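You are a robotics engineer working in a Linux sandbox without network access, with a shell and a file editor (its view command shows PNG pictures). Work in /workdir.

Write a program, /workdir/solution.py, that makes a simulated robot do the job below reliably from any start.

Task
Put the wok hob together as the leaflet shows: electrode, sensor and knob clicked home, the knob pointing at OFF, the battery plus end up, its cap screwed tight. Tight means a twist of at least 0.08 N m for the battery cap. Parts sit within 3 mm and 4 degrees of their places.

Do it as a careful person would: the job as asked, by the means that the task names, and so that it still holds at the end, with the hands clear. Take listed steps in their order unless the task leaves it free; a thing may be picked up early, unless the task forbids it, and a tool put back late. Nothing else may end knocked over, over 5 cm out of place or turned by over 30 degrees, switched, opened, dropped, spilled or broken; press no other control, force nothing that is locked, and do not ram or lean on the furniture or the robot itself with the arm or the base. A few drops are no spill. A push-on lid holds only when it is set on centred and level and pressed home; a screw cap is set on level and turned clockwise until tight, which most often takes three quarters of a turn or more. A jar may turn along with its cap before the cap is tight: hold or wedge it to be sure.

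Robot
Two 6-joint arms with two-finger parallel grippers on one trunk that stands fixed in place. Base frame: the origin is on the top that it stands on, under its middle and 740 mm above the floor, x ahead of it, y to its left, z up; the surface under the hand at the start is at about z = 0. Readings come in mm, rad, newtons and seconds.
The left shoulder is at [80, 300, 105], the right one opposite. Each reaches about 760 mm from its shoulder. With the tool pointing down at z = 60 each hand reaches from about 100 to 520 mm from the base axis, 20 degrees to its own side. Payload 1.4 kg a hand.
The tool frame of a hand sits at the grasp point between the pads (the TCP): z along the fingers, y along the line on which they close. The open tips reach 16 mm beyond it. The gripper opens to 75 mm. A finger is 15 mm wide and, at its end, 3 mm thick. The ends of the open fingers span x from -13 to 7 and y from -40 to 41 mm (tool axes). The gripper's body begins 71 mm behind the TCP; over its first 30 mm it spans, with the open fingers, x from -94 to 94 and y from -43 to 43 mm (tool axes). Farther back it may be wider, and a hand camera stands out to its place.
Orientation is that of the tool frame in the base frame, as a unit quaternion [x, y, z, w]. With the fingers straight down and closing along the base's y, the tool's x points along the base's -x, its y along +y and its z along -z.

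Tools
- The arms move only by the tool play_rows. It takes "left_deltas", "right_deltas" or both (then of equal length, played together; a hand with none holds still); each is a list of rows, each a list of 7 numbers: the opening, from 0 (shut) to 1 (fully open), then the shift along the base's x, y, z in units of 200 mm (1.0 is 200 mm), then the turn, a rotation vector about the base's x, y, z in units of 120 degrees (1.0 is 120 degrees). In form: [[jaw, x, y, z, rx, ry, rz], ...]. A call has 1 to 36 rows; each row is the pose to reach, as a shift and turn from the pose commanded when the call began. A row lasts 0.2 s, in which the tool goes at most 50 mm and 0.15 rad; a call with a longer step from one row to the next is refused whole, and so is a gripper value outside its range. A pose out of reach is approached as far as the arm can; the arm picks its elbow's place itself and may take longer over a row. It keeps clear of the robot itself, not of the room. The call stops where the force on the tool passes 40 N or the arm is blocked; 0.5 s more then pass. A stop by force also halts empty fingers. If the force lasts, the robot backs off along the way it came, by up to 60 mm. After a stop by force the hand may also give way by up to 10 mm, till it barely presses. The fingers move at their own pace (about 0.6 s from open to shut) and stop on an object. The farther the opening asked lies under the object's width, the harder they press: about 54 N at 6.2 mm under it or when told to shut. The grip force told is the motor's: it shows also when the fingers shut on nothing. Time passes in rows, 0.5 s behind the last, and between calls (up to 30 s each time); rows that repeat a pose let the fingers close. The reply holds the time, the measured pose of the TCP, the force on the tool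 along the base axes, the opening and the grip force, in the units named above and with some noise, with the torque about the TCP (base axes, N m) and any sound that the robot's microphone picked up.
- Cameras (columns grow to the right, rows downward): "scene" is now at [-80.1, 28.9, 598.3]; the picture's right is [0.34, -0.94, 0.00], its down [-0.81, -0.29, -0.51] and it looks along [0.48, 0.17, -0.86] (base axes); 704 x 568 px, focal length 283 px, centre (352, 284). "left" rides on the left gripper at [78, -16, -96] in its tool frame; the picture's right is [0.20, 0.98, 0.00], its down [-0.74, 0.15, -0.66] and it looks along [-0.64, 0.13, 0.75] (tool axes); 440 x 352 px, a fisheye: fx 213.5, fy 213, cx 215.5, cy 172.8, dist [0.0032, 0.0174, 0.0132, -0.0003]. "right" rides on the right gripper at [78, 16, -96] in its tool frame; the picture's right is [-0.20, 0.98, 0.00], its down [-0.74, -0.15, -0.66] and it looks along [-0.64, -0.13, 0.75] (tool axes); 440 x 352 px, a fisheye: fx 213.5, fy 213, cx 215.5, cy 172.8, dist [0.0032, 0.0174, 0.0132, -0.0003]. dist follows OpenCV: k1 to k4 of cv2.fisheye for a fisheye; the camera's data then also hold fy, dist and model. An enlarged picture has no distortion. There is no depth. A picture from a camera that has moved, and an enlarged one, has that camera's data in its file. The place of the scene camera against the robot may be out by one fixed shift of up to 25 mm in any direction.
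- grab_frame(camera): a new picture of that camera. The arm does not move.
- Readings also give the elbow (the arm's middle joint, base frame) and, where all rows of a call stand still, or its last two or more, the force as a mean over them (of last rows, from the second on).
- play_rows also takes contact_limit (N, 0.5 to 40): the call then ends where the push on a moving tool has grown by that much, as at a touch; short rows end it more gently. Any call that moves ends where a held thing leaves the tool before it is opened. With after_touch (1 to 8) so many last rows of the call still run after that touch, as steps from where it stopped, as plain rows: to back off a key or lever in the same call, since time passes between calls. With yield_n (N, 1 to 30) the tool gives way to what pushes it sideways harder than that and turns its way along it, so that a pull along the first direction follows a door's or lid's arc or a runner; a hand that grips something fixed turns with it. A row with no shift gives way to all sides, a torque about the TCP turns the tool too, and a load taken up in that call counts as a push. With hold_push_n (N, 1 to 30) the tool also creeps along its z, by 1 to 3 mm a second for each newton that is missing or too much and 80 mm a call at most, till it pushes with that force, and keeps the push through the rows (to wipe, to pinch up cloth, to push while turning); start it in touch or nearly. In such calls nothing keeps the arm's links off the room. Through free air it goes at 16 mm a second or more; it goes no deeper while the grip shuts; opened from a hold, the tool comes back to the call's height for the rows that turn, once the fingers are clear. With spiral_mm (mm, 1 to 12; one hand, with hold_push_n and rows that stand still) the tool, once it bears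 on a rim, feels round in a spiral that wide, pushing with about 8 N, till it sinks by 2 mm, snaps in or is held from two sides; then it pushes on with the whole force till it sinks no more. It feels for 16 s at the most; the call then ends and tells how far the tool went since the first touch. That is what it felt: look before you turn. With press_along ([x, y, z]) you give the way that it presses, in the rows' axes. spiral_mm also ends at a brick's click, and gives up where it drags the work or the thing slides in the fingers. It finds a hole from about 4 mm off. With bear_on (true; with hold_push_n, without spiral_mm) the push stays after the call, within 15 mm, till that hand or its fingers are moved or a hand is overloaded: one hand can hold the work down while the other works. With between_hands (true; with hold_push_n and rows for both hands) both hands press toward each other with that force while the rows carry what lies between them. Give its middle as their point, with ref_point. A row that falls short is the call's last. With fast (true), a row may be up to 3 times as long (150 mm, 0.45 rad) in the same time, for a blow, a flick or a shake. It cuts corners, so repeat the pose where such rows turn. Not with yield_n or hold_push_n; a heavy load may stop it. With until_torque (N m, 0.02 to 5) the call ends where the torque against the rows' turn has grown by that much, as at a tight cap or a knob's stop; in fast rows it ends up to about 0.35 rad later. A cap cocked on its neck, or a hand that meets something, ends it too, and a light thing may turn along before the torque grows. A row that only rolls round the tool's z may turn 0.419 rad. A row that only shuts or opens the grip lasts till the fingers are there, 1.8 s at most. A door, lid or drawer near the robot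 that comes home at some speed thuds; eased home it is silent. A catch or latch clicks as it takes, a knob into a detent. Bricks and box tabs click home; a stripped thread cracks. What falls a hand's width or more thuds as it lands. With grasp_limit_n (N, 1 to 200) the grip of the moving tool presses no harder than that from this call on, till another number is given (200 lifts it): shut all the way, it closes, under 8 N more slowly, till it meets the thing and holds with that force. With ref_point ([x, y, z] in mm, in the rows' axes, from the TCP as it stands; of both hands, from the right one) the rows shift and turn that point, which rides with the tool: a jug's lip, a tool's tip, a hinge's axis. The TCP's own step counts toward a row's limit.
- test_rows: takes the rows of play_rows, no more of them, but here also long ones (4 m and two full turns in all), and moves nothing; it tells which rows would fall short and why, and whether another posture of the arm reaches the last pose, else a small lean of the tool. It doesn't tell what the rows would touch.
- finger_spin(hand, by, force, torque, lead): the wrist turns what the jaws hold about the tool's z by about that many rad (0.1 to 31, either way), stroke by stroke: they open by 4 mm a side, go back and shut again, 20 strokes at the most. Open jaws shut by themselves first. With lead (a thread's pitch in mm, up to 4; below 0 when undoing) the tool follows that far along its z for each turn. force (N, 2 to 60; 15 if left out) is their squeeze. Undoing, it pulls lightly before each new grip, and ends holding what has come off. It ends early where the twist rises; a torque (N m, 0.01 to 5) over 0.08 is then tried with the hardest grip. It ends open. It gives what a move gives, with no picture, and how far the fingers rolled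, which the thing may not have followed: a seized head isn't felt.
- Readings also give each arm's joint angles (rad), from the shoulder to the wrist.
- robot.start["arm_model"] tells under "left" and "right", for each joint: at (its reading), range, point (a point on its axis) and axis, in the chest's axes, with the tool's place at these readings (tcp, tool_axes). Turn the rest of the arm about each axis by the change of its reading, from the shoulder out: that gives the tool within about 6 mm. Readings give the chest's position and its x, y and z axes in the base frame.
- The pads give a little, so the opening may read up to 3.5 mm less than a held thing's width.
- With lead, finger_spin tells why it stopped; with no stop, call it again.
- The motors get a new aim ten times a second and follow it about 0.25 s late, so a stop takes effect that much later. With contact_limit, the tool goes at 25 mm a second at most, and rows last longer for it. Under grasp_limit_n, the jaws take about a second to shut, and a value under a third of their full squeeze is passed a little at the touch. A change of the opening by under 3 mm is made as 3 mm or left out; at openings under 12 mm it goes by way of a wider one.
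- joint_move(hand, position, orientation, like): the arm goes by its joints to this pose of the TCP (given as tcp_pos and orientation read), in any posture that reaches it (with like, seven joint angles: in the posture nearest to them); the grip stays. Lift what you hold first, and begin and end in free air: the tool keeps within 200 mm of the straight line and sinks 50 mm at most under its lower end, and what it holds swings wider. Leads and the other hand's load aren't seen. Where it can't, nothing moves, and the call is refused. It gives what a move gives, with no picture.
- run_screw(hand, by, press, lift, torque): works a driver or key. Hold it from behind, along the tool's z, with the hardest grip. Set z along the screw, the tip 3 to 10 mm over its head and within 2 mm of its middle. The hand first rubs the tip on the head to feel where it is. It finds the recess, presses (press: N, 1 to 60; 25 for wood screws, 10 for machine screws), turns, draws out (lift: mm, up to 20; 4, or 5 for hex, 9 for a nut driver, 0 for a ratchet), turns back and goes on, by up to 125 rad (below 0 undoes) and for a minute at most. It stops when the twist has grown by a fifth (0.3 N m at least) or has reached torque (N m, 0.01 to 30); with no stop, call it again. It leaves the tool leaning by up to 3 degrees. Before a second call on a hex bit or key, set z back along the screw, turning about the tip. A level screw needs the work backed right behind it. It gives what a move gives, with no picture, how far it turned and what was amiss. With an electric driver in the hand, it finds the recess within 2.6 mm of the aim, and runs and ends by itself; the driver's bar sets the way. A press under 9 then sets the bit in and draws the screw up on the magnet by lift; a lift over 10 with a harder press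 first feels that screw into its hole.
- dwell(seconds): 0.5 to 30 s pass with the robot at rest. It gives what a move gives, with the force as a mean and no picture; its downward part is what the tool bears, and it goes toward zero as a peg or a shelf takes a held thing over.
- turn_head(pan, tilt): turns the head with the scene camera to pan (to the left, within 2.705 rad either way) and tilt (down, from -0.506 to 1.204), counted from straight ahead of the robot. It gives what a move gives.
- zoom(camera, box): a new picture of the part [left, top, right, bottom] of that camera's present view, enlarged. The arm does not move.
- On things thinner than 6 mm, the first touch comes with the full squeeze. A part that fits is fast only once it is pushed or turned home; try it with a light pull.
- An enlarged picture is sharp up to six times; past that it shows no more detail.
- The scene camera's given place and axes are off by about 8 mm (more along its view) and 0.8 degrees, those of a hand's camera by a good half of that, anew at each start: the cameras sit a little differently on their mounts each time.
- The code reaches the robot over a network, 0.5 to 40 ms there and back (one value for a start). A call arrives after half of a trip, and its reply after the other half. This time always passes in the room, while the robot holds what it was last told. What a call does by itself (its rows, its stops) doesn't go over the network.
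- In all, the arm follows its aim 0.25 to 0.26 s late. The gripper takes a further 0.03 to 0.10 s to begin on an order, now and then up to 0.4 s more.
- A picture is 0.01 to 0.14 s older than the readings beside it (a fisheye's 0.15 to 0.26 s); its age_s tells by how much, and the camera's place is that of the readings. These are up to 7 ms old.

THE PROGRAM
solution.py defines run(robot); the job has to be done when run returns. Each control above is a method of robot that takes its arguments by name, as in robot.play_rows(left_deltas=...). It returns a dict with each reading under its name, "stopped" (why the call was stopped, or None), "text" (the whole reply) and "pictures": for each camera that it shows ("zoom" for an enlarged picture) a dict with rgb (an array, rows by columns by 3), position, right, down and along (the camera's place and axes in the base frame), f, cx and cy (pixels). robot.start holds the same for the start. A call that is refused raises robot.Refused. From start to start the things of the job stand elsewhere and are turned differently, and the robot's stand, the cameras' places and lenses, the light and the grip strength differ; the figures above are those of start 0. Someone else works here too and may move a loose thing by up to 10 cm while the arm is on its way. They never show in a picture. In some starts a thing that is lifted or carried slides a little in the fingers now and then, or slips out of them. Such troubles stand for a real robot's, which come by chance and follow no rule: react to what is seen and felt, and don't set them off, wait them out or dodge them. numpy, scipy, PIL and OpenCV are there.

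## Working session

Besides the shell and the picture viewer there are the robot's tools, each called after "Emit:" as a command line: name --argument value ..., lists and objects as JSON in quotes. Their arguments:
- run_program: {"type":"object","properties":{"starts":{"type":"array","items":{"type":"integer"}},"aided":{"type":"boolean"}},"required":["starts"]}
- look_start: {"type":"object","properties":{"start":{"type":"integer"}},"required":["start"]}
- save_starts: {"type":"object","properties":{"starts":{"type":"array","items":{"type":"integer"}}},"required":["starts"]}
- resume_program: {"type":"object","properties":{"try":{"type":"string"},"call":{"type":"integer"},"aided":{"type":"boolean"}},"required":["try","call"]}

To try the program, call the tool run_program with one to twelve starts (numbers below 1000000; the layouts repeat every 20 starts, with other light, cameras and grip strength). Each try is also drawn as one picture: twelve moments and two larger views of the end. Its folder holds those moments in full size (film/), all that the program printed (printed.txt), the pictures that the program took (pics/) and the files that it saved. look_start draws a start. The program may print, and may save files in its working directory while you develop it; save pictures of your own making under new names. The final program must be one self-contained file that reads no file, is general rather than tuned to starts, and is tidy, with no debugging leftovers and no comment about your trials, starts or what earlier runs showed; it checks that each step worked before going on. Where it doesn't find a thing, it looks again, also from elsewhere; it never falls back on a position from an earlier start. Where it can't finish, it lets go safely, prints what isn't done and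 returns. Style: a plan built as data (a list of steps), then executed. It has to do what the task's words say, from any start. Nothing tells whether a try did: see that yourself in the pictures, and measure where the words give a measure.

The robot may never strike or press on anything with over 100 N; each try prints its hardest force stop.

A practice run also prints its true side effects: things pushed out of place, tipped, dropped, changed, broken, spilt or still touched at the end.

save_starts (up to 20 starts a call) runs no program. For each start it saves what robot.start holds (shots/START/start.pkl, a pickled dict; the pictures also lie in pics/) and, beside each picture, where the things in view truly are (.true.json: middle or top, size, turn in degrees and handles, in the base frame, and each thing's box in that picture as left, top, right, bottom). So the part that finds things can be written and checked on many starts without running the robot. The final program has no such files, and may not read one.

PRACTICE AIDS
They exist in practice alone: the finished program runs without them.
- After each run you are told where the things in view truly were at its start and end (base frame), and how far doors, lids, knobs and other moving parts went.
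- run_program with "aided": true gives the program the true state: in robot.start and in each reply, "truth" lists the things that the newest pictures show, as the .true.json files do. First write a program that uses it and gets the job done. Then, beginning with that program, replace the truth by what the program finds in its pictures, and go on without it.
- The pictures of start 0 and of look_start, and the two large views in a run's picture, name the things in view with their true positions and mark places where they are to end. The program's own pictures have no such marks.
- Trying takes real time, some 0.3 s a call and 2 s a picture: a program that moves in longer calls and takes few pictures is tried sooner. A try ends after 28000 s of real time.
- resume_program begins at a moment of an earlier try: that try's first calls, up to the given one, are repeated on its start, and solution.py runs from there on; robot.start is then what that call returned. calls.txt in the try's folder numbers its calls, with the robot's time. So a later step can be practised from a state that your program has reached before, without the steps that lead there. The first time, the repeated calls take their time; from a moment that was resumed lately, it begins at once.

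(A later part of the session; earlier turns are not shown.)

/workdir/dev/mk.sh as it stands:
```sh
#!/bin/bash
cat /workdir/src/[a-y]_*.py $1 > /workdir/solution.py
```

```bash
cd /workdir; cat src/d_arm.py src/e_cell.py
```

```text
# ---------------------------------------------------------------- arms

class Trouble(Exception):
    """A step that didn't work out."""


def link(axis, angle, shift):
    """Poses that shift and then turn about one of their own axes, for an array of angles."""
    T = np.zeros(np.shape(angle) + (4, 4))
    i, j = (axis + 1) % 3, (axis + 2) % 3
    T[..., axis, axis] = T[..., 3, 3] = 1
    T[..., i, i] = T[..., j, j] = np.cos(angle)
    T[..., j, i], T[..., i, j], T[..., :3, 3] = np.sin(angle), -np.sin(angle), shift
    return T


def place(frames, points):
    """The points as carried by each of many frames."""
    return np.asarray(points, float) @ np.swapaxes(frames[..., :3, :3], -1, -2) + frames[..., None, :3, 3]


class Kinematics:
    """An arm's links, and the errors between its readings and its true pose, learnt from its camera's views."""

    JOINTS, AXES = [0, 1, 3, 4, 5, 6], (2, 1, 1, 1, 0, 2)
    SHOULDER, UPPER, FORE, WRIST, TOOL = (20, 0, 105), 264, (-60, 0, 245.1), 74.1, np.array([44.1, 0, 166.25])
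    MASSES = ((1, 1.47, (0, 0, 132)), (2, 0.98, (-30, 0, 122)), (3, 0.47, (-28, 0, 52)), (4, 0.4, (0, 0, 35)),
              (5, 0.75, (9, 0, 71)))
    BASE, ZERO, SAG, MOUNT = (slice(i, i + 6) for i in range(0, 24, 6))

    def __init__(self, hand, start):
        self.hand, self.side = hand, 1 if hand == 'right' else -1
        model = start['arm_model'][hand]
        self.low, self.high = np.array(model['range'])[self.JOINTS].T
        self.foot = np.array([*model['point'][0][:2], 0.0])
        self.signs = np.array([self.side, 1, 1, 1, self.side, self.side])
        self.told_mount = inv(self.told_pose(start)) @ View(start['pictures'][hand], hand).told
        self.stand = self.trim = np.eye(4)
        self.usual = np.zeros(24)
        self.usual[self.SAG] = np.array([0.04, 0.04, 0.02, 0.25, 0.25, 0.25]) * DEG
        self.doubt = np.diag(np.r_[20, 20, 4, np.array([0.5, 0.8, 1, 0.7, 0.6, 1, 3, 2, 1.5]) * DEG,
                                   np.array([0.01, 0.03, 0.05, 0.15, 0.2, 0.2]) * DEG,
                                   5, 5, 5, np.full(3, 0.7 * DEG)] ** 2)
        self.errors, self.spread, self.fixes = self.usual.copy(), self.doubt, []

    def told_pose(self, reading):
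        return pose(Rotation.from_quat(reading[self.hand + '_orientation']).as_matrix(), reading[self.hand + '_tcp_pos'])

    def chain(self, q, T=np.eye(4)):
        """The frames of the six links and of the tool, for one or many sets of joint angles."""
        angles = (q - [0, 0, 0, 0, np.pi / 2, 0]) * self.signs
        frames = []
        for i, shift in enumerate((self.foot, self.SHOULDER, Z * self.UPPER, self.FORE, Z * self.WRIST, 0)):
            T = T @ link(self.AXES[i], angles[..., i], shift)
            frames.append(T)
        return frames + [T @ pose(p=self.TOOL)]

    def jacobian(self, frames):
        axes = np.array([f[:3, a] for f, a in zip(frames, self.AXES)]) * self.signs[:, None]
        return np.vstack([np.cross(axes, [frames[6][:3, 3] - f[:3, 3] for f in frames[:6]]).T, axes.T])

    def weight_torque(self, q):
        frames, torque = self.chain(q), np.zeros(np.shape(q))
        for k, mass, centre in self.MASSES:
            centre = place(frames[k], [centre])[..., 0, :]
            for i in range(1, k + 1):
                arm, axis = centre - frames[i][..., :3, 3], frames[i][..., :3, self.AXES[i]]
                torque[..., i] += 0.00981 * mass * (arm[..., 0] * axis[..., 1] - arm[..., 1] * axis[..., 0])
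        return torque * self.signs

    def base(self, errors=None):
        """The robot's base frame in the world, as this arm has it."""
        errors = self.errors if errors is None else errors
        return self.trim @ self.stand @ pose(p=self.foot) @ nudge(errors[self.BASE]) @ pose(p=-self.foot)

    def frames(self, q, errors=None, torque=None):
        """The true frames in the world for joint angles as read."""
        errors = self.errors if errors is None else errors
        torque = self.weight_torque(q) if torque is None else torque
        return self.chain(q + errors[self.ZERO] + errors[self.SAG] * torque, self.base(errors))

    def mount(self, errors=None):
        return self.told_mount @ nudge((self.errors if errors is None else errors)[self.MOUNT])

    def ideal_joints(self, T):
        R = T[..., :3, :3]
        wrist = T[..., :3, 3] - R @ self.TOOL - self.foot
        yaw = np.arctan2(wrist[..., 1], wrist[..., 0])
        R = link(2, -yaw, 0)[..., :3, :3] @ R
        pitch = np.arctan2(R[..., 0, 2], R[..., 2, 2]) % (2 * np.pi)
        out = np.hypot(wrist[..., 0], wrist[..., 1]) - self.SHOULDER[0] - self.WRIST * np.sin(pitch)
        up = wrist[..., 2] - self.SHOULDER[2] - self.WRIST * np.cos(pitch)
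        fore = norm(self.FORE)
        with np.errstate(invalid='ignore'):
            bend = np.arccos((out ** 2 + up ** 2 - self.UPPER ** 2 - fore ** 2) / (2 * self.UPPER * fore))
        lift = np.arctan2(out, up) - np.arctan2(fore * np.sin(bend), self.UPPER + fore * np.cos(bend))
        elbow = bend - np.arctan2(self.FORE[0], self.FORE[2])
        angles = [yaw, lift, elbow, pitch - lift - elbow, -np.arcsin(np.clip(R[..., 1, 2], -1, 1)),
                  np.arctan2(R[..., 1, 0], R[..., 1, 1])]
        return np.stack(angles, -1) * self.signs + [0, 0, 0, 0, np.pi / 2, 0]

    def joints(self, T):
        """The readings at which the tool truly has the world pose T; not a number where it is out of reach."""
        q = self.ideal_joints(inv(self.base()) @ T) - self.errors[self.ZERO]
        return q - self.errors[self.SAG] * self.weight_torque(q)

    def slack(self, q):
        """How far the arm is from its joints' stops, from a straight elbow and from having its wrist over its foot."""
        low = np.maximum(self.low, [-9, -9, 0.45, -9, 0.25, -9])
        high = np.minimum(self.high, [9, 9, 9, 9, np.pi - 0.25, 9])
        pitch = np.cumsum(q[..., 1:4], -1)
        out = np.sin(pitch) @ [self.UPPER, self.FORE[2], self.WRIST] + np.cos(pitch[..., 1]) * self.FORE[0]
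        return np.nan_to_num(np.minimum(np.minimum(q - low, high - q).min(-1), (out - 55) / 150), nan=-1.0)

    def camera_slopes(self, q):
        """The camera's poses at the joint angles q, and how they change, in their own frames, with each error."""
        torque = self.weight_torque(q)
        poses = [self.frames(q, e, torque)[6] @ self.mount(e) for e in self.errors + 1e-6 * np.eye(25, 24, -1)]
        change = np.linalg.inv(poses[0]) @ np.array(poses[1:]) / 1e-6
        return poses[0], np.moveaxis(change[..., (0, 1, 2, 2, 0, 1), (3, 3, 3, 1, 2, 0)], 0, -1)

    def learn(self):
        """Fits the errors to all camera poses measured so far; poses that disagree with the rest count less."""
        q, seen, weights = (np.array(v) for v in zip(*self.fixes))
        stiffness, self.trim = np.linalg.inv(self.doubt), np.eye(4)
        for turn in range(4):
            poses, J = self.camera_slopes(q)
            miss = np.array([gap(np.eye(4), inv(a) @ b) for a, b in zip(poses, seen)])
            trust = 1 / (1 + (turn > 1) * np.einsum('ni,nij,nj->n', miss, weights, miss) / 20)
            JW = np.swapaxes(J, 1, 2) @ (weights * trust[:, None, None])
            self.spread = np.linalg.inv(stiffness + (JW @ J).sum(0))
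            self.errors = self.errors + self.spread @ (np.einsum('nij,nj->i', JW, miss)
                                                       - stiffness @ (self.errors - self.usual))


class Arm(Kinematics):
    """An arm's state, its bulk and its moves."""

    # Balls that cover the links: link, first centre, last centre, number, radius.
    LINK_BALLS = ((0, (5, 0, 25), (15, 0, 105), 3, 47), (1, (0, 0, 50), (0, 0, 170), 4, 30),
                  (1, (0, 0, 210), (0, 0, 264), 2, 48), (2, (-55, 0, 55), (-60, 0, 245), 6, 37),
                  (3, (-65, 0, 35), (-70, 0, 74), 2, 42), (5, (0, 0, 0), (0, 0, 50), 3, 34))

    STIFFNESS = np.array([80, 80, 80, 10, 10, 10])      # of the motors, N m a radian

    def __init__(self, link_to, hand, start):
        super().__init__(hand, start)
        self.link = link_to
        self.aim, self.jaw, self.halted = self.told_pose(start), FULL_OPENING, False
        self.load, self.force, self.bias = None, np.zeros(3), np.zeros(6)
        self.radii = np.concatenate([[r] * n for *_, n, r in self.LINK_BALLS])
        self.stalk, self.skins = np.linspace((-20, 0, -135), apply(self.told_mount, -12 * Z), 7), {}
        for fine, tip, rest in ((True, 4, 12), (False, 14, 26)):
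            self.skins[fine] = (np.vstack([skin(FINGER[:1], tip), skin(FINGER[1:], rest)]),
                                np.vstack([skin(PALM[:1], 1.4 * rest), self.stalk,
                                           apply(self.told_mount, skin([CAMERA_CASE], rest))]))

    def read(self, name):
        return self.link.reading[f'{self.hand}_{name}']

    @property
    def opening(self):
        return float(self.read('opening'))

    @property
    def q(self):
        """The joint angles as read, sharpened by the finer reading of the tool's place."""
        q = np.array(self.read('joint angles'))[self.JOINTS]
        frames = self.chain(q)
        J, weight = self.jacobian(frames), np.repeat([0.1, 0.0007], 3) ** -2
        miss = gap(frames[6], self.told_pose(self.link.reading))
        return q + np.linalg.solve(J.T @ (J * weight[:, None]) + np.eye(6) / 0.0004 ** 2, J.T @ (weight * miss))

    @property
    def tool(self):
        q = self.q
        return self.frames(q, torque=self.weight_torque(q) - self.strain(q))[6]

    def balls(self, frames):
        return np.concatenate([place(frames[k], np.linspace(a, b, n)) for k, a, b, n, _ in self.LINK_BALLS], -2)

    def hand_points(self, opening, fine):
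        finger, rest = self.skins[fine]
        return np.vstack([apply(T, finger) for T in finger_poses(opening)] + [rest])

    def gripper(self, tool):
        return [(FINGER, tool @ T) for T in finger_poses(self.opening)] + [(PALM, tool)]

    def bulk(self):
        """The arm as things that hide others from a camera."""
        frames = self.frames(self.q)
        things = [([CAMERA_CASE], frames[6] @ self.mount())] + self.gripper(frames[6])
        for k, a, b, _, r in (*self.LINK_BALLS[:-1], (6, self.stalk[0], self.stalk[-2], 0, 10)):
            way = np.subtract(b, a)
            things.append(([tube(0, 0.9 * r, -0.7 * r, norm(way) + 0.7 * r, None)],
                           frames[k] @ pose(rot(swing(Z, unit(way))), a)))
        return things

    def play(self, poses, **options):
        """Plays tool poses given in the frame of the readings."""
        for i in range(0, len(poses), 36):
            rows = [[self.jaw / FULL_OPENING, *gap(self.aim, T) / np.repeat([200, 120 * DEG], 3)]
                    for T in poses[i:i + 36]]
            reply = self.link.call('play_rows', **{self.hand + '_deltas': np.array(rows).tolist()}, **options)
            halt = reply['stopped'] or ''.join(re.findall('out of reach.*', reply['text']))
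            if halt:
                self.aim, self.force, self.bias, self.halted = self.told_pose(reply), np.zeros(3), np.zeros(6), True
                raise Trouble(f'the {self.hand} arm was halted: {halt}')
            self.aim = poses[i:i + 36][-1]

    def reset(self):
        """Forgets local corrections. At rest in free air, the arm also shows where a halt has left its aim."""
        self.trim, self.force, self.bias = np.eye(4), np.zeros(3), np.zeros(6)
        if self.halted:
            self.aim, self.halted = self.chain(self.q + self.give(self.q))[6], False

    def follow(self, corners, pace=1.0, rest=1):
        """Goes straight, in joint angles, through the corners, easing in and out."""
        corners = np.array([self.ideal_joints(self.aim), *corners])
        if not np.isfinite(corners[0]).all():
            corners[0] = self.q
        way = np.vstack([np.linspace(a, b, 24, endpoint=False) for a, b in zip(corners, corners[1:])] + [corners[-1]])
        poses = self.chain(way)[6]
        steps = [gap(a, b) for a, b in zip(poses, poses[1:])]
        rows = np.cumsum([0] + [max(norm(s[:3]) / 42, norm(s[3:]) / 0.13) / pace + 1e-9 for s in steps])
        count = int(np.ceil(rows[-1] + min(rows[-1], 2)))
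        speed = np.minimum(np.minimum(np.arange(count), np.arange(count)[::-1]) + 1, 3)
        marks = np.cumsum(speed) / speed.sum() * rows[-1]
        poses = list(self.chain(np.stack([np.interp(marks, rows, a) for a in way.T], 1))[6])
        self.play(poses + poses[-1:] * rest)

    def strain(self, q):
        """The joints' torques with which the arm bears its load and pushes on what it touches."""
        frames = self.frames(q)
        forces = [(PAD, self.force)]
        if self.load is not None:
            forces.append((apply(self.load.in_hand, self.load.middle), self.load.weight * Z))
        wrench = sum(np.r_[force, np.cross(frames[6][:3, :3] @ point, force)] for point, force in forces)
        return self.jacobian(frames).T @ wrench / 1000

    def give(self, q):
        """How far past q the motors have to be aimed, since they and the links yield to the strain."""
        return self.strain(q) * (1 / self.STIFFNESS + self.errors[self.SAG])

    def steer(self, tool, force=(0, 0, 0), rest=0, stride=10.0):
        """Goes straight to a nearby world pose of the tool, leaning on what it meets there with the given force."""
        q = self.joints(tool)
        if self.slack(q) < -0.01:
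            raise Trouble(f'the {self.hand} arm is at the end of its reach')
        self.force = np.array(force, float)
        q = np.clip(q + self.bias + self.give(q), self.low + 0.005, self.high - 0.005)
        way = gap(self.aim, self.chain(q)[6])
        count = int(max(norm(way[:3]), 200 * norm(way[3:])) / stride) + 1
        poses = [moved(self.aim, *np.split(way * i / count, 2)) for i in range(1, count + 1)]
        self.play(poses + poses[-1:] * rest)

    def correct(self, miss, point):
        """Takes a miss (shift of the point, turn) into the bias with which the arm is steered."""
        frames = self.frames(self.q)
        shift = miss[:3] + np.cross(miss[3:], frames[6][:3, 3] - point)
        self.bias = self.bias + np.linalg.solve(self.jacobian(frames), np.r_[shift, miss[3:]])

    def settle(self, goal, held=np.eye(4), within=(0.5, 1.0), tries=8):
        """Brings the frame held, which rides on the tool, to goal, within so many mm sideways and upward.

        Tells what is left of the miss. It doesn't go on pushing against something that is in the way."""
        misses = []
        for _ in range(tries):
            self.steer(goal @ inv(held))
            miss = gap(self.tool @ held, goal)
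            if norm(miss[:2]) < within[0] and abs(miss[2]) < within[1] and norm(miss[3:]) < max(within[0], 1) * DEG:
                break
            misses.append(miss[:3])
            if len(misses) > 2 and norm(sum(misses[-3:])) > 12 and norm(misses[-1]) > 0.75 * norm(misses[-3]):
                break
            self.correct(0.6 * miss * min(1, 10 / norm(miss[:3])), goal[:3, 3])
< truncated lines 277-333 >
...st."""
        return [([box((-38, 38), (-102, 102), (0, 20), 'black', pose(p=arm.foot)), tube(0, 62, 0, 20, 'black', (20, 0))],
                 arm.base()) for arm in self.arms.values()]

    def setbacks_near(self, tools):
        return sum(norm((tools - bad)[:, :3] * [35, 35, 35, 1], axis=(1, 2)) < 25 for bad in self.setbacks)

    @property
    def middle_line(self):
        return self.arms['left'].base()[1, 3]

    # ------------------------------------------------------------ free moves

    def room(self, arm, q, points, things=None, enough=30.0, opening=FULL_OPENING, other=None):
        """The free room at the postures q: from the arm and points of its hand to the things, and to the robot itself."""
        frames = arm.frames(q)
        balls, hand = arm.balls(frames), place(frames[6], points)
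        things = things or self.things([arm.load]) + [(KEEP_CLEAR, WORLD)]
        outer, radii = balls[:, 3:], arm.radii[3:]
        to_things = np.minimum(np.minimum(distance(things, hand, enough), hand[..., 2]).min(1),
                               (np.minimum(distance(things, outer, enough + 50), outer[..., 2]) - radii).min(1))
        other, posture = self.other(arm), other
        theirs = other.frames(other.q if posture is None else posture)
        mast = apply(arm.base(), np.linspace((20, 0, 20), (-120, 0, 560), 12))
        fixed = np.vstack([other.balls(theirs), mast, apply(theirs[6], other.hand_points(other.opening, False)[::4])])
        sizes = np.r_[other.radii + 6, [50] * len(mast), [15] * (len(fixed) - len(mast) - len(other.radii))] + 12

        def apart(a, a_size, b, b_size):
            square = (a * a).sum(-1)[..., :, None] + (b * b).sum(-1)[..., None, :] - 2 * a @ np.swapaxes(b, -1, -2)
            return (np.sqrt(np.abs(square)) - np.reshape(a_size, (-1, 1)) - b_size).min((-1, -2))

        points = arm.hand_points(opening, False)
        padding = np.where(points[:, 0] < 10, np.clip(8 - points[:, 2] / 5, 0, 24), 4)
        to_robot = [apart(place(frames[6], points), 0, fixed, sizes), apart(outer, radii, fixed, sizes)]
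        for frames in (frames, arm.chain(q)):
            balls = arm.balls(frames)
            to_robot += [apart(place(frames[6], points), padding, balls[:, :9], arm.radii[:9]),
                         apart(place(frames[6], points), 0, balls[:, 9:13], arm.radii[9:13]),
                         apart(balls[:, 15:], arm.radii[15:] + 20, balls[:, :7], arm.radii[:7])]
        return to_things, np.min(to_robot, 0)

    def route(self, arm, goal, opening, widening=0.15):
        """Corners of a clear way to the joint angles goal, or None. Away from its ends the way has to widen."""
        start, points = arm.q, arm.hand_points(opening, False)
        if arm.load is not None:
            points = np.vstack([points, apply(arm.load.in_hand, arm.load.points)])

        def room(q):
            return np.minimum(*self.room(arm, q, points, opening=opening))

        ends = np.array([start, goal])
        end_room, end_places = room(ends), place(arm.frames(ends)[6], points[::20])

        def clear(a, b):
            q = np.linspace(a, b, int(np.abs(b - a) @ [550, 550, 450, 250, 200, 130] / 25) + 2)
            away = norm(place(arm.frames(q)[6], points[::20])[:, None] - end_places, axis=-1).min(-1)
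            return (room(q) > np.minimum(22, (end_room - 3 + widening * away).min(1))).all()

        if clear(start, goal):
            return [goal]

        def above(q):
            T = arm.frames(q)[6]
            outward = unit((T[:3, 3] - apply(arm.base(), arm.foot)) * [1, 1, 0])
            found = [arm.joints(moved(T, Z * up - outward * back, np.cross(outward, Z) * lean * DEG)) for up, back, lean
                     in ((40, 0, 0), (40, 0, 10), (50, 40, 0), (90, 0, 0), (90, 0, 20), (160, 0, 10), (160, 0, 35))]
            return [[]] + [[r] for r in found if arm.slack(r) > 0.02 and clear(q, r)]

        def length(way):
            return sum(np.abs(b - a) @ [1.3, 1.3, 1.1, 1, 1, 0.8] for a, b in zip(way, way[1:]))

        pairs = list(itertools.product(above(start), above(goal)))
        half = (start + goal) / 2
        middles = [[np.array([half[0], lift, elbow, 1.0, np.pi / 2, half[5]])]
                   for lift, elbow in ((0.0, 1.4), (-0.4, 1.8), (-0.2, 1.3))]
        middles += [[np.array([q[0], -0.2, 1.4, 1.0, np.pi / 2, q[5]]) for q in ends]]
        for group in ([[]], middles):
            for way in sorted(([start, *a, *m, *b, goal] for a, b in pairs for m in group), key=length)[:50]:
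                if all(clear(a, b) for a, b in zip(way, way[1:])):
                    return way[1:]
        return self.route(arm, goal, opening, 0.03) if widening > 0.03 else None

    def travel(self, arm, goal, opening=None):
        """Takes the arm through free air to the joint angles goal."""
        way = self.route(arm, goal, max(arm.opening, opening or 0))
        if way is None:
            raise Trouble(f'the {arm.hand} arm has no clear way')
        if opening is not None:
            arm.jaw = opening
        arm.reset()
        arm.follow([q + arm.give(q) for q in way], pace=1.0 if arm.load is None else 0.8, rest=2)

    def park(self, arm):
        for _ in range(3):
            if np.abs(arm.q - PARKED).max() < 0.1:
                return
            if self.route(arm, PARKED, arm.opening):
                break
            arm.steer(raised(arm.tool, 25))
        self.travel(arm, PARKED)

    # ------------------------------------------------------------ pictures

    def camera_pose(self, camera):
        return self.lenses[camera].T if camera == 'scene' else self.arms[camera].tool @ self.arms[camera].mount()

    def camera_doubt(self, camera):
        if camera == 'scene':
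            return POSTURE_NOISE / 4
        arm = self.arms[camera]
        J = arm.camera_slopes(arm.q)[1]
        return 4 * (J @ arm.spread @ J.T + POSTURE_NOISE)

    def look(self, camera, points=None, margin=0.0):
        """A picture, enlarged around the points and margin mm more if any are given. None if they are out of view."""
        lens = self.lenses[camera]
        lens.T = self.camera_pose(camera)
        if points is None:
            picture = self.link.call('grab_frame', camera=camera)['pictures'][camera]
        else:
            points = np.reshape(points, (-1, 3))
            pixels = lens.pixels(points)
            if not lens.shows(pixels).any():
                return None
            low, high = np.maximum(pixels.min(0), 0), np.minimum(pixels.max(0), lens.size)
            shape = lens.size / lens.size[0] if camera == 'scene' else np.ones(2)
            extra = 2 * margin * lens.focal[0] / norm(points.mean(0) - lens.T[:3, 3])
            widest = lens.size[0] if camera == 'scene' else 250
            size = shape * np.clip(((high - low + extra) / shape).max(), lens.size[0] / 6, widest)
            low = np.clip((low + high - size) / 2, 0, lens.size - size)
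            picture = self.link.call('zoom', camera=camera, box=np.r_[low, low + size].tolist())['pictures']['zoom']
        view = View(picture, camera)
        view.T, view.trim = lens.T, self.arms[camera].trim if camera in self.arms else np.eye(4)
        view.robot = [thing for arm in self.arms.values() for thing in arm.bulk()]
        return view

    def sample_wood(self, views):
        """Notes the colour of the board, against which a camera's other colours are judged."""
        for view in views:
            pixels = grid((0, 0), view.size, (30, 30)).reshape(-1, 2)
            on_board = cast(self.fixtures() + view.robot, view.T[:3, 3], view.rays(pixels))[1] == 0
            colours = sample(view.smooth, pixels[None])[0][on_board & view.shows(pixels)]
            self.wood[view.camera] = np.vstack([self.wood[view.camera], colours])

    def landmarks(self, views, T, solids=HOB + BOARD):
        """Sights of the hob for views of one camera whose pose is T, nudged by the first six unknowns."""
        def blockers(view):
            return lambda x: [(s, inv(T @ nudge(x)) @ P) for s, P in self.pieces()] + [
                (s, inv(view.T) @ P) for s, P in view.robot]

        return [Sight(view, solids, lambda x: inv(T @ nudge(x)), blockers(view)) for view in views]

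    def find_camera(self, views, doubt):
        """Fits the pose of a camera to the hob in its views, searching as widely as the doubt asks."""
        T, wide = views[0].T, views[0]
        start = np.zeros(6)
        off = np.sqrt(np.trace(doubt[3:, 3:]) + np.trace(doubt[:3, :3]) / norm(T[:3, 3] - 72 * Z) ** 2)
        if off * wide.focal[0] > 4:
            tries = []
            for roll in (0, -3 * DEG, 3 * DEG) if off > 2 * DEG else (0,):
                sight, = self.landmarks([wide], T @ pose(rot(Z * roll)))
                trace = Trace(wide, HOB, sight.place(start), sight.blockers(start))
                if len(trace.at) < 30:
                    continue
                middle = trace.at.mean(0)
                for shift in trace.slides(min(2.5 * off, 0.25) * wide.focal[0], 2):
                    turn = T[:3, :3].T @ swing(wide.rays(middle + shift), wide.rays(middle)) + Z * roll
                    tries.append(fit_edges(self.landmarks([wide], T), doubt, np.r_[0, 0, 0, turn], (14, 8, 4)))
            if tries:
                start = max(tries, key=lambda fit: fit.share).x
        return fit_edges(self.landmarks(views, T), doubt, start, (8, 4, 3))

    def take_bearings(self, arm, views):
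        """Learns the arm's errors from views of the hob that its camera has just taken."""
        q, doubt = arm.q, self.camera_doubt(arm.hand)
        fit = self.find_camera(views, doubt)
        note('bearings', arm.hand, fit.share, fit.counts, fit.x[:3], fit.x[3:] / DEG)  # dev
        if fit.share < 0.6 or sum(fit.counts) < 80:
            return False
        known = np.linalg.inv(fit.spread)
        alone = np.linalg.inv(known - 0.999 * np.linalg.inv(doubt))
        arm.fixes.append((q, views[0].T @ nudge(alone @ known @ fit.x), np.linalg.inv(alone + POSTURE_NOISE)))
        arm.learn()
        for view in views:
            view.T = view.T @ nudge(fit.x)
        self.sample_wood(views)
        return True

    # ------------------------------------------------------------ getting to know the place

    def raise_arms(self):
        """Lifts both hands from where they start and swings them out of the head camera's view."""
        for arm in self.arms.values():
            up = arm.ideal_joints(moved(arm.aim, (-10, 0, 150), -32 * DEG * Y))
            arm.follow([up, PARKED])

    def find_hob(self):
        """Finds the hob with the head camera, which fixes the world frame and that camera's true pose in it."""
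        for pan in (0.15, 0.6, -0.35):
            self.link.call('turn_head', pan=pan, tilt=1.0)
            view = self.lenses['scene'] = View(self.link.call('grab_frame', camera='scene')['pictures']['scene'], 'scene')
            view.robot, tries = [], []
            doubt = np.diag(np.repeat([25, 1.5 * DEG], 3) ** 2)
            for y, yaw in itertools.product(range(-150, 400, 130), (0, -8 * DEG, 8 * DEG)):
                hob = pose(rot(Z * yaw), (370, y, 0))
                trace = Trace(view, HOB, inv(view.told) @ hob, spacing=3)
                if len(trace.at) > 50:
                    at = view.pixels(apply(hob, 72 * Z)) + trace.slides(0.11 * view.focal[0])[0]
                    hob[:2, 3] = view.on_level(at, 72)[:2]
                    T = inv(hob) @ view.told
                    fit = fit_edges(self.landmarks([view], T, HOB), doubt, reaches=(10, 6, 3, 3))
                    tries.append((fit.share, T @ nudge(fit.x)))
            for _, view.T in sorted(tries, key=lambda t: -t[0])[:3]:
                views = [self.look('scene', HOB[0].corners, 15)]
                if views[0] is None:
                    continue
                views[0].robot = []
                fit = self.find_camera(views, doubt / 9)
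                note('hob', fit.share, [round(t[0], 2) for t in tries])  # dev
                if fit.share < 0.75:
                    continue
                view.T = views[0].T = view.T @ nudge(fit.x)
                stand = view.T @ inv(view.told)
                R = rot(Z * heading(stand[:3, 0]))
                for arm in self.arms.values():
                    arm.stand = pose(R, (view.T[:3, 3] - R @ view.told[:3, 3]) * [1, 1, 0])
                views += [self.look('scene', [(x, y, 0) for x in (-170, 170) for y in ys])
                          for ys in ((100, 420), (-420, -100))]
                fit = fit_edges(self.landmarks([v for v in views if v], view.T), doubt / 25, reaches=(6, 4, 3))
                view.T = view.T @ nudge(fit.x)
                self.sample_wood(v for v in views if v)
                note('scene', fit.borne / (fit.counts + .1), fit.x[:3], fit.x[3:] / DEG, inv(arm.stand)[:3, 3])  # dev
                return
        raise Trouble('the hob is not in sight')

    def viewpoints(self, arm, target, distances, heights, lowest):
        """Joint angles at which the hand's camera sees the target above its fingertips, with the hand in free air."""
        poses = []
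        for far, height, side, roll in itertools.product(distances, heights, range(0, 360, 20), range(0, 360, 30)):
            R = rot(Z * side * DEG) @ rot(Y * (90 + height) * DEG) @ rot(Z * roll * DEG)
            poses.append(pose(R @ rot(-20 * DEG * X), target - far * R[:, 2]))
        q = arm.joints(np.array(poses) @ inv(arm.mount()))
        q = q[arm.slack(q) > 0.1]
        frames, points = arm.frames(q), arm.hand_points(FULL_OPENING, False)
        free = np.minimum(*self.room(arm, q, points, enough=45)) > 40
        return q[free & (place(frames[6], points)[..., 2].min(1) > lowest) & (frames[6][:, 2, 2] < -0.3)]

    def calibrate(self, arm):
        """Shows the hob to the hand's camera from the postures that tell most about the arm's errors."""
        options = self.viewpoints(arm, np.array([0, 0, 72.0]), (230, 290, 360), (30, 45, 60, 75), 150)
        noise = 4 * POSTURE_NOISE
        for _ in range(20):
            poses, J = arm.camera_slopes(options)
            gain = np.linalg.slogdet(J @ arm.spread @ np.swapaxes(J, 1, 2) + noise)[1]
            if not arm.fixes:
                gain = poses[:, 2, 3] / 30
            best = np.argmax(gain - 0.8 * norm(options - arm.q, axis=1))
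            q, options = options[best], np.delete(options, best, 0)
            if self.route(arm, q, FULL_OPENING) is None:
                continue
            self.travel(arm, q)
            views = [self.look(arm.hand), self.look(arm.hand, HOB[0].corners)]
            self.take_bearings(arm, [v for v in views if v])
            if len(arm.fixes) >= 7:
                note('errors', arm.errors[:3], arm.errors[3:18] / DEG, arm.errors[18:21], arm.errors[21:] / DEG)  # dev
                return
        raise Trouble(f'the {arm.hand} camera does not make out the hob')
```

```bash
cd /workdir; cat src/f_parts.py src/g_look.py; cat dev/e12.py; cat dev/chk.py
```

```text
# ---------------------------------------------------------------- the parts and the ways to hold them

ANY_PITCH = np.arange(-180, 180, 7.5)
STEEP_PITCH = np.arange(-7.5, 40, 7.5)


@dataclass
class Grip:
    """Where the pads may take a part: on a band of its height, width apart, with their middle at one of the spots."""
    width: float
    band: tuple
    spots: list = ()
    pitches: object = field(default_factory=lambda: ANY_PITCH)
    frames: tuple = (WORLD,)
    spare: float = 12.0
    cost: float = 0.0

    def holds(self):
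        """The tool's poses in the part's frame, each with a cost that grows as the line of contact gets shorter."""
        for spot, pitch, back in itertools.product(self.spots, self.pitches, (0, 1.2, 2.4, 3.6)):
            T = pose(rot(Y * (180 - pitch) * DEG), spot) @ pose(p=-PAD - Z * back)
            line = apply(inv(T), [(spot[0], spot[1], z) for z in np.arange(*self.band, 0.25)])
            sides = FINGER[0].planes[(np.abs(FINGER[0].planes[:, 1]) < 0.1) & (FINGER[0].planes[:, 2] > -0.9)]
            contact = 0.25 * np.clip(-(line @ sides[:, :3].T + sides[:, 3]).max(1) / 3, 0, 1).sum()
            if contact > 2.5:
                for frame in self.frames:
                    yield frame @ T, self, self.cost + 8 / contact


class Shoulder(Grip):
    """A grip on a part's thin top, the fingertips just over the band's foot: there they can press without sliding."""

    def holds(self):
        for pitch, frame in itertools.product(np.arange(-30, 76, 7.5), self.frames):
            T = frame @ pose(rot(Y * (180 - pitch) * DEG)) @ pose(p=-PAD)
            yield moved(T, Z * (self.band[0] + 1.5 - apply(T, FINGER[0].corners)[:, 2].min())), self, 0.0


def turns(count, first=0.0):
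    return [pose(rot(Z * (first + 2 * np.pi * i / count))) for i in range(count)]


def by_ends(length):
    """The grip of a lying pin by its two ends, good for pulling it out of a tight spot."""
    return Grip(length, (-3, 3), [(0, 0, 0)], np.arange(-30, 31, 15), (pose(rot(X * 90 * DEG), Z * length / 2),
                                                                     pose(rot(X * -90 * DEG), Z * length / 2)), cost=1.5)


@dataclass(eq=False)
class Part:
    name: str
    solids: list
    grips: list
    rests: tuple = (0, 90, 180)     # the tilts, in degrees, at which it may be put down
    symmetry: int = 24              # in how many turns about its axis it looks alike; 24 stands for round
    weight: float = 0.3
    shoulder: Shoulder = None
    reversible: bool = False        # alike either way up
    T: object = None
    last_seen: object = None
    in_hand: object = None
    seat: object = None
    seated: bool = False
    fast: bool = False              # clicked home or screwed tight
    presses: int = 0
    attempts: int = 0

    def __post_init__(self):
        corners = np.vstack([s.skin(4) for s in self.solids])
        self.height, self.radius = corners[:, 2].max(), norm(corners[:, :2], axis=1).max()
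        self.middle, self.reach = Z * self.height / 2, np.hypot(self.radius, self.height / 2)
        self.points = skin(self.solids, max(4, self.reach / 6))
        self.hull = corners[ConvexHull(corners).vertices]
        self.spins = np.array(turns(self.symmetry))
        self.regular_holds = [hold for grip in self.grips for hold in grip.holds()]
        self.set_holds()

    def set_holds(self, more=()):
        poses, self.hold_grips, costs = zip(*self.regular_holds, *more)
        self.holds, self.hold_costs = np.array(poses), np.array(costs)

    @property
    def round(self):
        return self.symmetry == 24

    @property
    def centre(self):
        return apply(self.T, self.middle)

    def lose(self):
        self.last_seen, self.T, self.seated = self.centre, None, False

    def resting(self, spot, tilt, yaw):
        """Its pose when it rests with its middle over the spot."""
        T = pose(rot(Z * yaw) @ rot(Y * tilt), spot) @ pose(p=-self.middle)
        return moved(T, Z * (spot[2] - apply(T, self.hull)[:, 2].min()))

    def attitudes(self):
        """The ways in which it may be found lying, in groups from likely to unlikely."""
        def tilted(*tilts):
            return [T @ pose(rot(Y * tilt * DEG)) for tilt in tilts for T in turns(1 if tilt % 180 == 0 else 16)]

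        if self.height > 3 * self.radius:
            return tilted(0, 90, 180), tilted(68, 112, 45, 135)
        return tilted(0, 180), tilted(12, 28, 90), tilted(50, 150)

    def tidy(self, T):
        """The same pose, with a round part's meaningless turn set so that its y axis lies level."""
        if not self.round:
            return T
        if self.reversible and T[2, 2] < 0:
            T = T @ pose(rot(X * np.pi), 2 * self.middle)
        return pose(rot(Z * heading(T[:3, 2])) @ rot(Y * np.arccos(np.clip(T[2, 2], -1, 1))), T[:3, 3])


def make_parts():
    def wall(radius, height):
        return [(0, radius, height), (0, -radius, height)]

    return [Part('electrode', ELECTRODE, [Grip(12.4, (9, 25), [(0, 0, 17.5), (0, 0, 19)]), by_ends(35)], (90,),
                 shoulder=Shoulder(2.4, (29, 35))),
            Part('sensor', SENSOR, [Grip(13, (9, 22), [(0, 0, 16.5), (0, 0, 18)]), by_ends(37)], (90,),
                 shoulder=Shoulder(6, (22, 31))),
            Part('burner head', BURNER_HEAD, [Grip(32, (24, 39.5), [(0, 0, 33)], np.arange(-45, 61, 7.5))], (0,),
                 weight=1.7),
            Part('flame ring', FLAME_RING, [Grip(13.8, (0, 13.5), wall(41.2, 11.5), STEEP_PITCH, spare=9)], (0,),
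                 weight=1.8, reversible=True),
            Part('ring cover', RING_COVER, [Grip(20.8, (6.6, 13.8), wall(39.6, 11), STEEP_PITCH, spare=9)], (0,),
                 weight=1.5),
            Part('crown', CROWN, [Grip(38, (10, 21.4), [(0, 0, 15.5)])]),
            Part('crown cover', CROWN_COVER, [Grip(42, (7, 14), [(0, 0, 10.5)])]),
            Part('collar', COLLAR, [Grip(47.4, (0.5, 8.3), [(0, 0, 7), (0, 0, 2)])], (0,), reversible=True),
            Part('battery', BATTERY, [Grip(14, (0, 49), [(0, 0, 45), (0, 0, 48)]), by_ends(50.5)], (0, 90)),
            Part('knob', KNOB, [Grip(38, (0, 12), [(0, 0, 8)], frames=turns(24))], symmetry=1,
                 shoulder=Shoulder(11, (15, 26), frames=turns(2))),
            Part('battery cap', CAP, [Grip(30, (0, 23.5), [(0, 0, 14)])]),
            Part('wok stand', WOK_STAND, [Grip(6.3, (62, 73.5), [(50, 0, 64), (-50, 0, 64)], np.arange(-15, 61, 7.5),
                                               turns(1, 45 * DEG), 14)], (0,), 4, weight=4.0)]


# ---------------------------------------------------------------- measuring parts

@dataclass
class Finding:
    """Where a part is, how well the pictures bear that out, and the cameras' poses that go with it."""
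    T: np.ndarray
    share: float
    cameras: dict


def measure(cell, part, views, T, doubt, reach=3.0):
    """Fits a part, about T give or take doubt (mm, degrees), together with the cameras, to the views."""
    cameras = {view.camera: view for view in views}
    names = list(cameras)
    prior = block_diag(np.diag((np.array(doubt) * np.repeat([1, DEG], 3)) ** 2), *map(cell.camera_doubt, names))
    about = pose(p=apply(T, part.middle))
    fixed = cell.things([p for p in cell.parts.values() if p is part or not p.seated])
    loose = cell.pieces([p for p in cell.parts.values() if p is part or p.seated])

    def at(x):
        return about @ nudge(x) @ inv(about) @ T

    def eye(view, x):
        return inv(view.trim) @ view.T @ nudge(x[6 + 6 * names.index(view.camera):])

    def sight(view, solids, where, weight):
        def blockers(x):
            C = inv(eye(view, x))
            return [(s, C @ P) for s, P in fixed + loose + [(part.solids, at(x))] if s is not solids] + [
                (s, inv(view.T) @ P) for s, P in view.robot]

        return Sight(view, solids, lambda x: inv(eye(view, x)) @ where(x), blockers, weight,
                     view.focal[0] / norm(about[:3, 3] - view.T[:3, 3]))

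    sights = [sight(view, part.solids, at, 1.0) for view in views]
    sights += [sight(view, solids, lambda x, P=P: P, 0.5) for view in views for solids, P in fixed]
    start = np.concatenate([np.zeros(6)] + [gap(WORLD, inv(v.T) @ v.trim @ v.T) for v in cameras.values()])
    fit = fit_edges(sights, prior, start, np.geomspace(reach, 0.3, 3 + int(np.log2(reach))))
    found = Finding(at(fit.x), fit.borne[:len(views)].sum() / (fit.counts[:len(views)].sum() + 8),
                    {view.camera: eye(view, fit.x) for view in views})
    note('measure', part.name, [v.id for v in views], found.share, fit.borne[:len(views)], fit.counts[:len(views)], 'x', fit.x[:3], fit.x[3:6] / DEG, 'cam', fit.x[6:9])  # dev
    for v in views:  # dev
        if found.share > _LOG['views'][v.id].get('share', -1): _LOG['views'][v.id].update(share=found.share, fitT=found.cameras[v.camera], fit=(part.name, found.T))  # dev
    return found


SURE_SHARE, LEAST_SHARE = 0.75, 0.52


def observe(cell, arm, part, guesses, doubt, also=(), least=LEAST_SHARE):
    """Measures a part with the hand's and the head's camera, beginning with each guess till one fits; None if none does.

    The pictures take in the points also, and the hob where it is near enough to steer by.
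    The arm is told how far its camera turned out to be from where it was read."""
    points = np.vstack([apply(guesses[0], part.hull), *also])
    views = [cell.look(arm.hand, points, 8), cell.look('scene', points, 15)]
    if part.reach < 40 and distance([(HOB, cell.hob)], points, 60).min() < 60:
        views.append(cell.look(arm.hand, points, 200))
    views = [view for view in views if view]

    def starts():
        yield from guesses
        for T, view in itertools.product(guesses, views):
            C, middle = inv(view.T), apply(T, part.middle)
            trace = Trace(view, part.solids, C @ T, [(s, C @ P) for s, P in view.robot + cell.things([part])])
            far = norm(middle - view.T[:3, 3])
            for shift in trace.slides(9 * view.focal[0] / far) if len(trace.at) > 30 else ():
                shift = view.T[:3, 3] + far * view.rays(view.pixels(middle) + shift) - middle
                if norm(shift) > 0.7:
                    yield moved(T, shift)

    best = Finding(None, 0.0, {})
    for T in starts() if views else ():
        best = max(best, measure(cell, part, views, T, doubt), key=lambda found: found.share)
        if best.share > SURE_SHARE:
            break
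    if best.share < least:
        return None
    if arm.hand in best.cameras:
        arm.trim = best.cameras[arm.hand] @ inv(cell.camera_pose(arm.hand)) @ arm.trim
    return best.T


def confirmed(cell, part):
    """Whether a close look of the head camera shows the part where it is thought to be."""
    view = cell.look('scene', apply(part.T, part.hull), 15)
    return view is None or measure(cell, part, [view], part.T, (0.7, 0.7, 0.3, 1, 1, 1.5), 2).share > LEAST_SHARE


def run(robot):
    y=robot.start['time']
    run,n,name=('018_start3',756,'battery cap') if y>300 else ('018_start10',66,'electrode')
    c,S=_resume(robot,run,'states',n)
    try:
        step=[s for s in PLAN if s.part==name][0]; part=c.parts[name]
        h=Handling(c,step,plan_carry(c,part,step.stop(c))); arm=h.arm
        h.approach(); h.take(); h.lift(); target=h.bring(); mouth=step.depth
        for i in range(18):
            off=[0,1.2,2][i//6]*rot(Z*(i//2)*2.4)[:,0]
            arm.settle(moved(target,Z*(mouth+3)),part.in_hand,(.3,1.5)); h.watch(apply(target,part.hull))
            arm.settle(moved(target,off+Z*(mouth+3)),part.in_hand,(.3,1.5))
            t=moved(target,off); z=h.lower(t,mouth); n0=len(_LOG['calls']); z1=None
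            if z>mouth-3:
                if i%2:
                    arm.steer(arm.tool)
                    try: arm.play([arm.aim]*2,hold_push_n=5,spiral_mm=4,press_along=[0,0,-1])
                    except Trouble as e: note('TR',e)
                    z1=gap(target,h.felt)[2]; note('AFTER',gap(arm.told_pose(c.link.reading),arm.aim),arm.read('force'),c.link.reading['time'])
                    arm.aim=arm.told_pose(c.link.reading)
                    arm.steer(raised(arm.tool,25),rest=2); note('OFF',gap(arm.told_pose(c.link.reading),arm.aim)); arm.halted=True; arm.reset()
                else:
                    done=False
                    for shift in [0*X]+[r*s[:3,0] for r,k in ((1.3,6),(2.6,10)) for s in turns(k,r)]:
                        for _ in range(4):
                            tt=moved(t,shift); z1=h.push(tt,4); miss=gap(h.felt,tt)*[1,1,0,.3,.3,.3]
                            if z1<mouth-3 or norm(miss[:2])<.4: break
                            arm.correct(miss,h.felt[:3,3])
                        if z1<mouth-3: break
            note('RESULT',i,'spiral' if i%2 else 'own',off,z,z1,len(_LOG['calls'])-n0,gap(target,h.felt)[:2])
            arm.bias=arm.bias*0
            arm.settle(moved(h.felt,Z*(mouth+5-gap(target,h.felt)[2])),part.in_hand,(2,2))
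    finally: _save()
from lib import *
import sys,lib
for d in sorted(glob.glob(f'/workdir/runs/{sys.argv[1]}_*'),key=lambda s:int(s.split('start')[1])):
    L=load(d.split('/')[-1]); tr={}
    for c in L['calls']:
        for t in c['r'].get('truth') or []: tr[t['name']]=t
    txt=d.split('/')[-1][4:]
    if tr:
        y0=[t for t in L['start']['truth'] if t['name']=='flame ring'][0]['centre'][1]+338
        for k,n in lib._NAMES.items():
            s=[s for s in PLAN if s.part==n][0]; t=tr[k]; off=np.array(t['centre'])-[372+s.place[0],y0+s.place[1],s.height+parts()[n].height/2]
            if norm(off)>1.7 or t['tilt']>1: txt+=f' {n}{off} t{t["tilt"]}'
    txt+=' thud'+str([i+1 for i,c in enumerate(L['calls']) if 'thud' in c['r']['text']])
    F=[(round(norm(c['r'][h+'_force'])),i+1) for i,c in enumerate(L['calls']) for h in('left','right') if h+'_force' in c['r']]
    txt+=f' F{max(F)}'+' stalls'+str([int(re.search(r' c(\d+)',s)[1]) for s in L['notes'] if 'STALL' in s])
    txt+=' '+str([(int(re.search(r' c(\d+)',s)[1]),s.split('TROUBLE the ')[-1][:32]) for s in L['notes'] if 'TROUBLE' in s])
    txt+=' '+' '.join(s.split('] ',1)[1] for s in L['notes'] if 'SCREWED' in s or 'GONE' in s and 0)
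    print(txt)
```

```bash
cd /workdir; ls runs | tail -5; cd dev; ./mk.sh; grep -E "RESULT|true|TR " ../runs/020_start3/notes.txt | cut -c1-230
```

```text
018_start5
018_start8
018_start9
019_start10
020_start3
[804s c4 v2] true (array([-122.,  371.,   25.]), -126.0, 0, [12.0, 37.0]) [-121.97  370.72   25.46]
[815s c16 v4] true (array([-122.,  370.,   55.]), -126.0, 0, [42.0, 67.0]) [-121.46  370.35   55.25] 0.31
[826s c21 v7] true (array([-98.,  77., 117.]), 162.0, 5, [102.0, 131.0]) [-97.03  76.74 117.05] 5.12
[837s c32 v10] true (array([-101.,   74.,   98.]), 162.0, 0, [86.0, 111.0]) [-101.25   74.68   98.03] 0.28
[844s c39 v13] true (array([-100.,   74.,  100.]), 161.0, 0, [87.0, 112.0]) [-99.87  74.56  99.61] 0.06
[855s c50 v16] true (array([-100.,   75.,  100.]), 161.0, 0, [87.0, 112.0]) [-99.74  75.46  99.32] 0.14
[877s c67 v16] RESULT 0 own [0. 0. 0.] 2.81 None 0 [ 0.27 -0.15]
[885s c74 v19] true (array([-100.,   75.,   99.]), 162.0, 0, [86.0, 111.0]) [-99.97  75.48  98.5 ] 0.18
[906s c90 v19] RESULT 1 spiral [0. 0. 0.] 2.79 None 0 [ 0.23 -0.31]
[916s c99 v22] true (array([-100.,   75.,   99.]), 162.0, 1, [86.0, 112.0]) [-100.33   75.32   98.75] 0.71
[985s c129 v22] RESULT 2 own [-0.  0.  0.] 9.31 5.00 16 [-1.39 -0.6 ]
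[999s c142 v25] true (array([-99.,  75., 100.]), 162.0, 0, [88.0, 113.0]) [-99.25  75.14 100.05] 0.16
[1021s c158 v25] RESULT 3 spiral [-0.  0.  0.] 2.84 None 0 [0.04 0.01]
[1036s c170 v28] true (array([-100.,   74.,   99.]), 162.0, 0, [86.0, 112.0]) [-100.2    74.69   98.7 ] 0.43
[1244s c246 v28] RESULT 4 own [ 0. -0.  0.] 9.22 9.49 67 [-1.07  2.89]
[1254s c257 v31] true (array([-100.,   74.,   99.]), 161.0, 1, [87.0, 112.0]) [-100.24   74.38   99.05] 0.43
[1311s c272 v31] TR the left arm was halted: stopped in row 2 (left hand): it sank and bears again, or is held from two sides; the commanded pose is now the measured one
[1314s c273 v31] RESULT 5 spiral [ 0. -0.  0.] 9.57 2.61 3 [0.42 0.7 ]
[1325s c286 v34] true (array([-101.,   75.,   99.]), 162.0, 0, [86.0, 111.0]) [-100.58   75.35   98.39] 0.37
[1425s c326 v34] RESULT 6 own [0.73 0.95 0.  ] 9.54 6.25 31 [-1.28  0.86]
[1435s c335 v37] true (array([-100.,   75.,  100.]), 162.0, 1, [87.0, 113.0]) [-99.85  75.06  99.75] 0.63
[1453s c350 v37] RESULT 7 spiral [0.73 0.95 0.  ] 2.72 None 0 [0.82 1.41]
[1463s c360 v40] true (array([-101.,   74.,   99.]), 162.0, 0, [86.0, 112.0]) [-100.59   74.55   98.79] 0.51
[1666s c435 v40] RESULT 8 own [-1.18 -0.21  0.  ] 9.02 9.55 65 [-4.72  3.58]
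[1679s c447 v43] true (array([-100.,   75.,   99.]), 162.0, 0, [87.0, 112.0]) [-100.17   74.91   98.77] 0.26
[1741s c461 v43] RESULT 9 spiral [-1.18 -0.21  0.  ] 9.45 8.88 3 [-1.21 -5.65]
[1759s c472 v46] true (array([-101.,   71.,  104.]), 162.0, 2, [90.0, 117.0]) [-101.16   71.21  103.36] 1.62
[1994s c547 v46] RESULT 10 own [ 1.01 -0.64  0.  ] 16.71 9.85 68 [3.45 0.87]
[2007s c559 v49] true (array([-100.,   76.,   99.]), 162.0, 0, [87.0, 112.0]) [-100.35   76.68   98.88] 0.39
[2083s c577 v49] RESULT 11 spiral [ 1.01 -0.64  0.  ] 9.45 9.40 3 [ 3.5  -2.45]
[2095s c589 v52] true (array([-100.,   75.,   99.]), 162.0, 0, [86.0, 111.0]) [-100.37   74.95   98.14] 0.18
[2330s c665 v52] RESULT 12 own [-0.52  1.93  0.  ] 9.31 9.53 65 [-3.16  4.7 ]
[2341s c674 v55] true (array([-100.,   74.,   99.]), 162.0, 0, [86.0, 111.0]) [-99.97  74.34  98.51] 0.24
[2420s c690 v55] RESULT 13 spiral [-0.52  1.93  0.  ] 9.45 9.18 3 [2.96 1.67]
[2433s c703 v58] true (array([-100.,   75.,   99.]), 162.0, 0, [86.0, 111.0]) [-100.26   75.05   98.47] 0.33
[2643s c785 v58] RESULT 14 own [-0.92 -1.78  0.  ] 9.45 9.53 68 [-2.94  1.33]
[2654s c797 v61] true (array([-100.,   74.,  100.]), 162.0, 0, [87.0, 112.0]) [-100.18   74.31   99.24] 0.36
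[2714s c809 v61] RESULT 15 spiral [-0.92 -1.78  0.  ] 9.50 9.08 3 [ 0.82 -4.29]
[2723s c820 v64] true (array([-100.,   75.,   99.]), 162.0, 0, [86.0, 112.0]) [-100.52   75.27   98.59] 0.19
[2937s c895 v64] RESULT 16 own [1.88 0.69 0.  ] 9.31 9.97 65 [0.68 4.37]
[2947s c903 v67] true (array([-100.,   75.,   99.]), 162.0, 0, [86.0, 112.0]) [-99.88  75.76  98.69] 0.40
[3014s c921 v67] RESULT 17 spiral [1.88 0.69 0.  ] 9.11 9.03 3 [ 1.53 -0.46]
```

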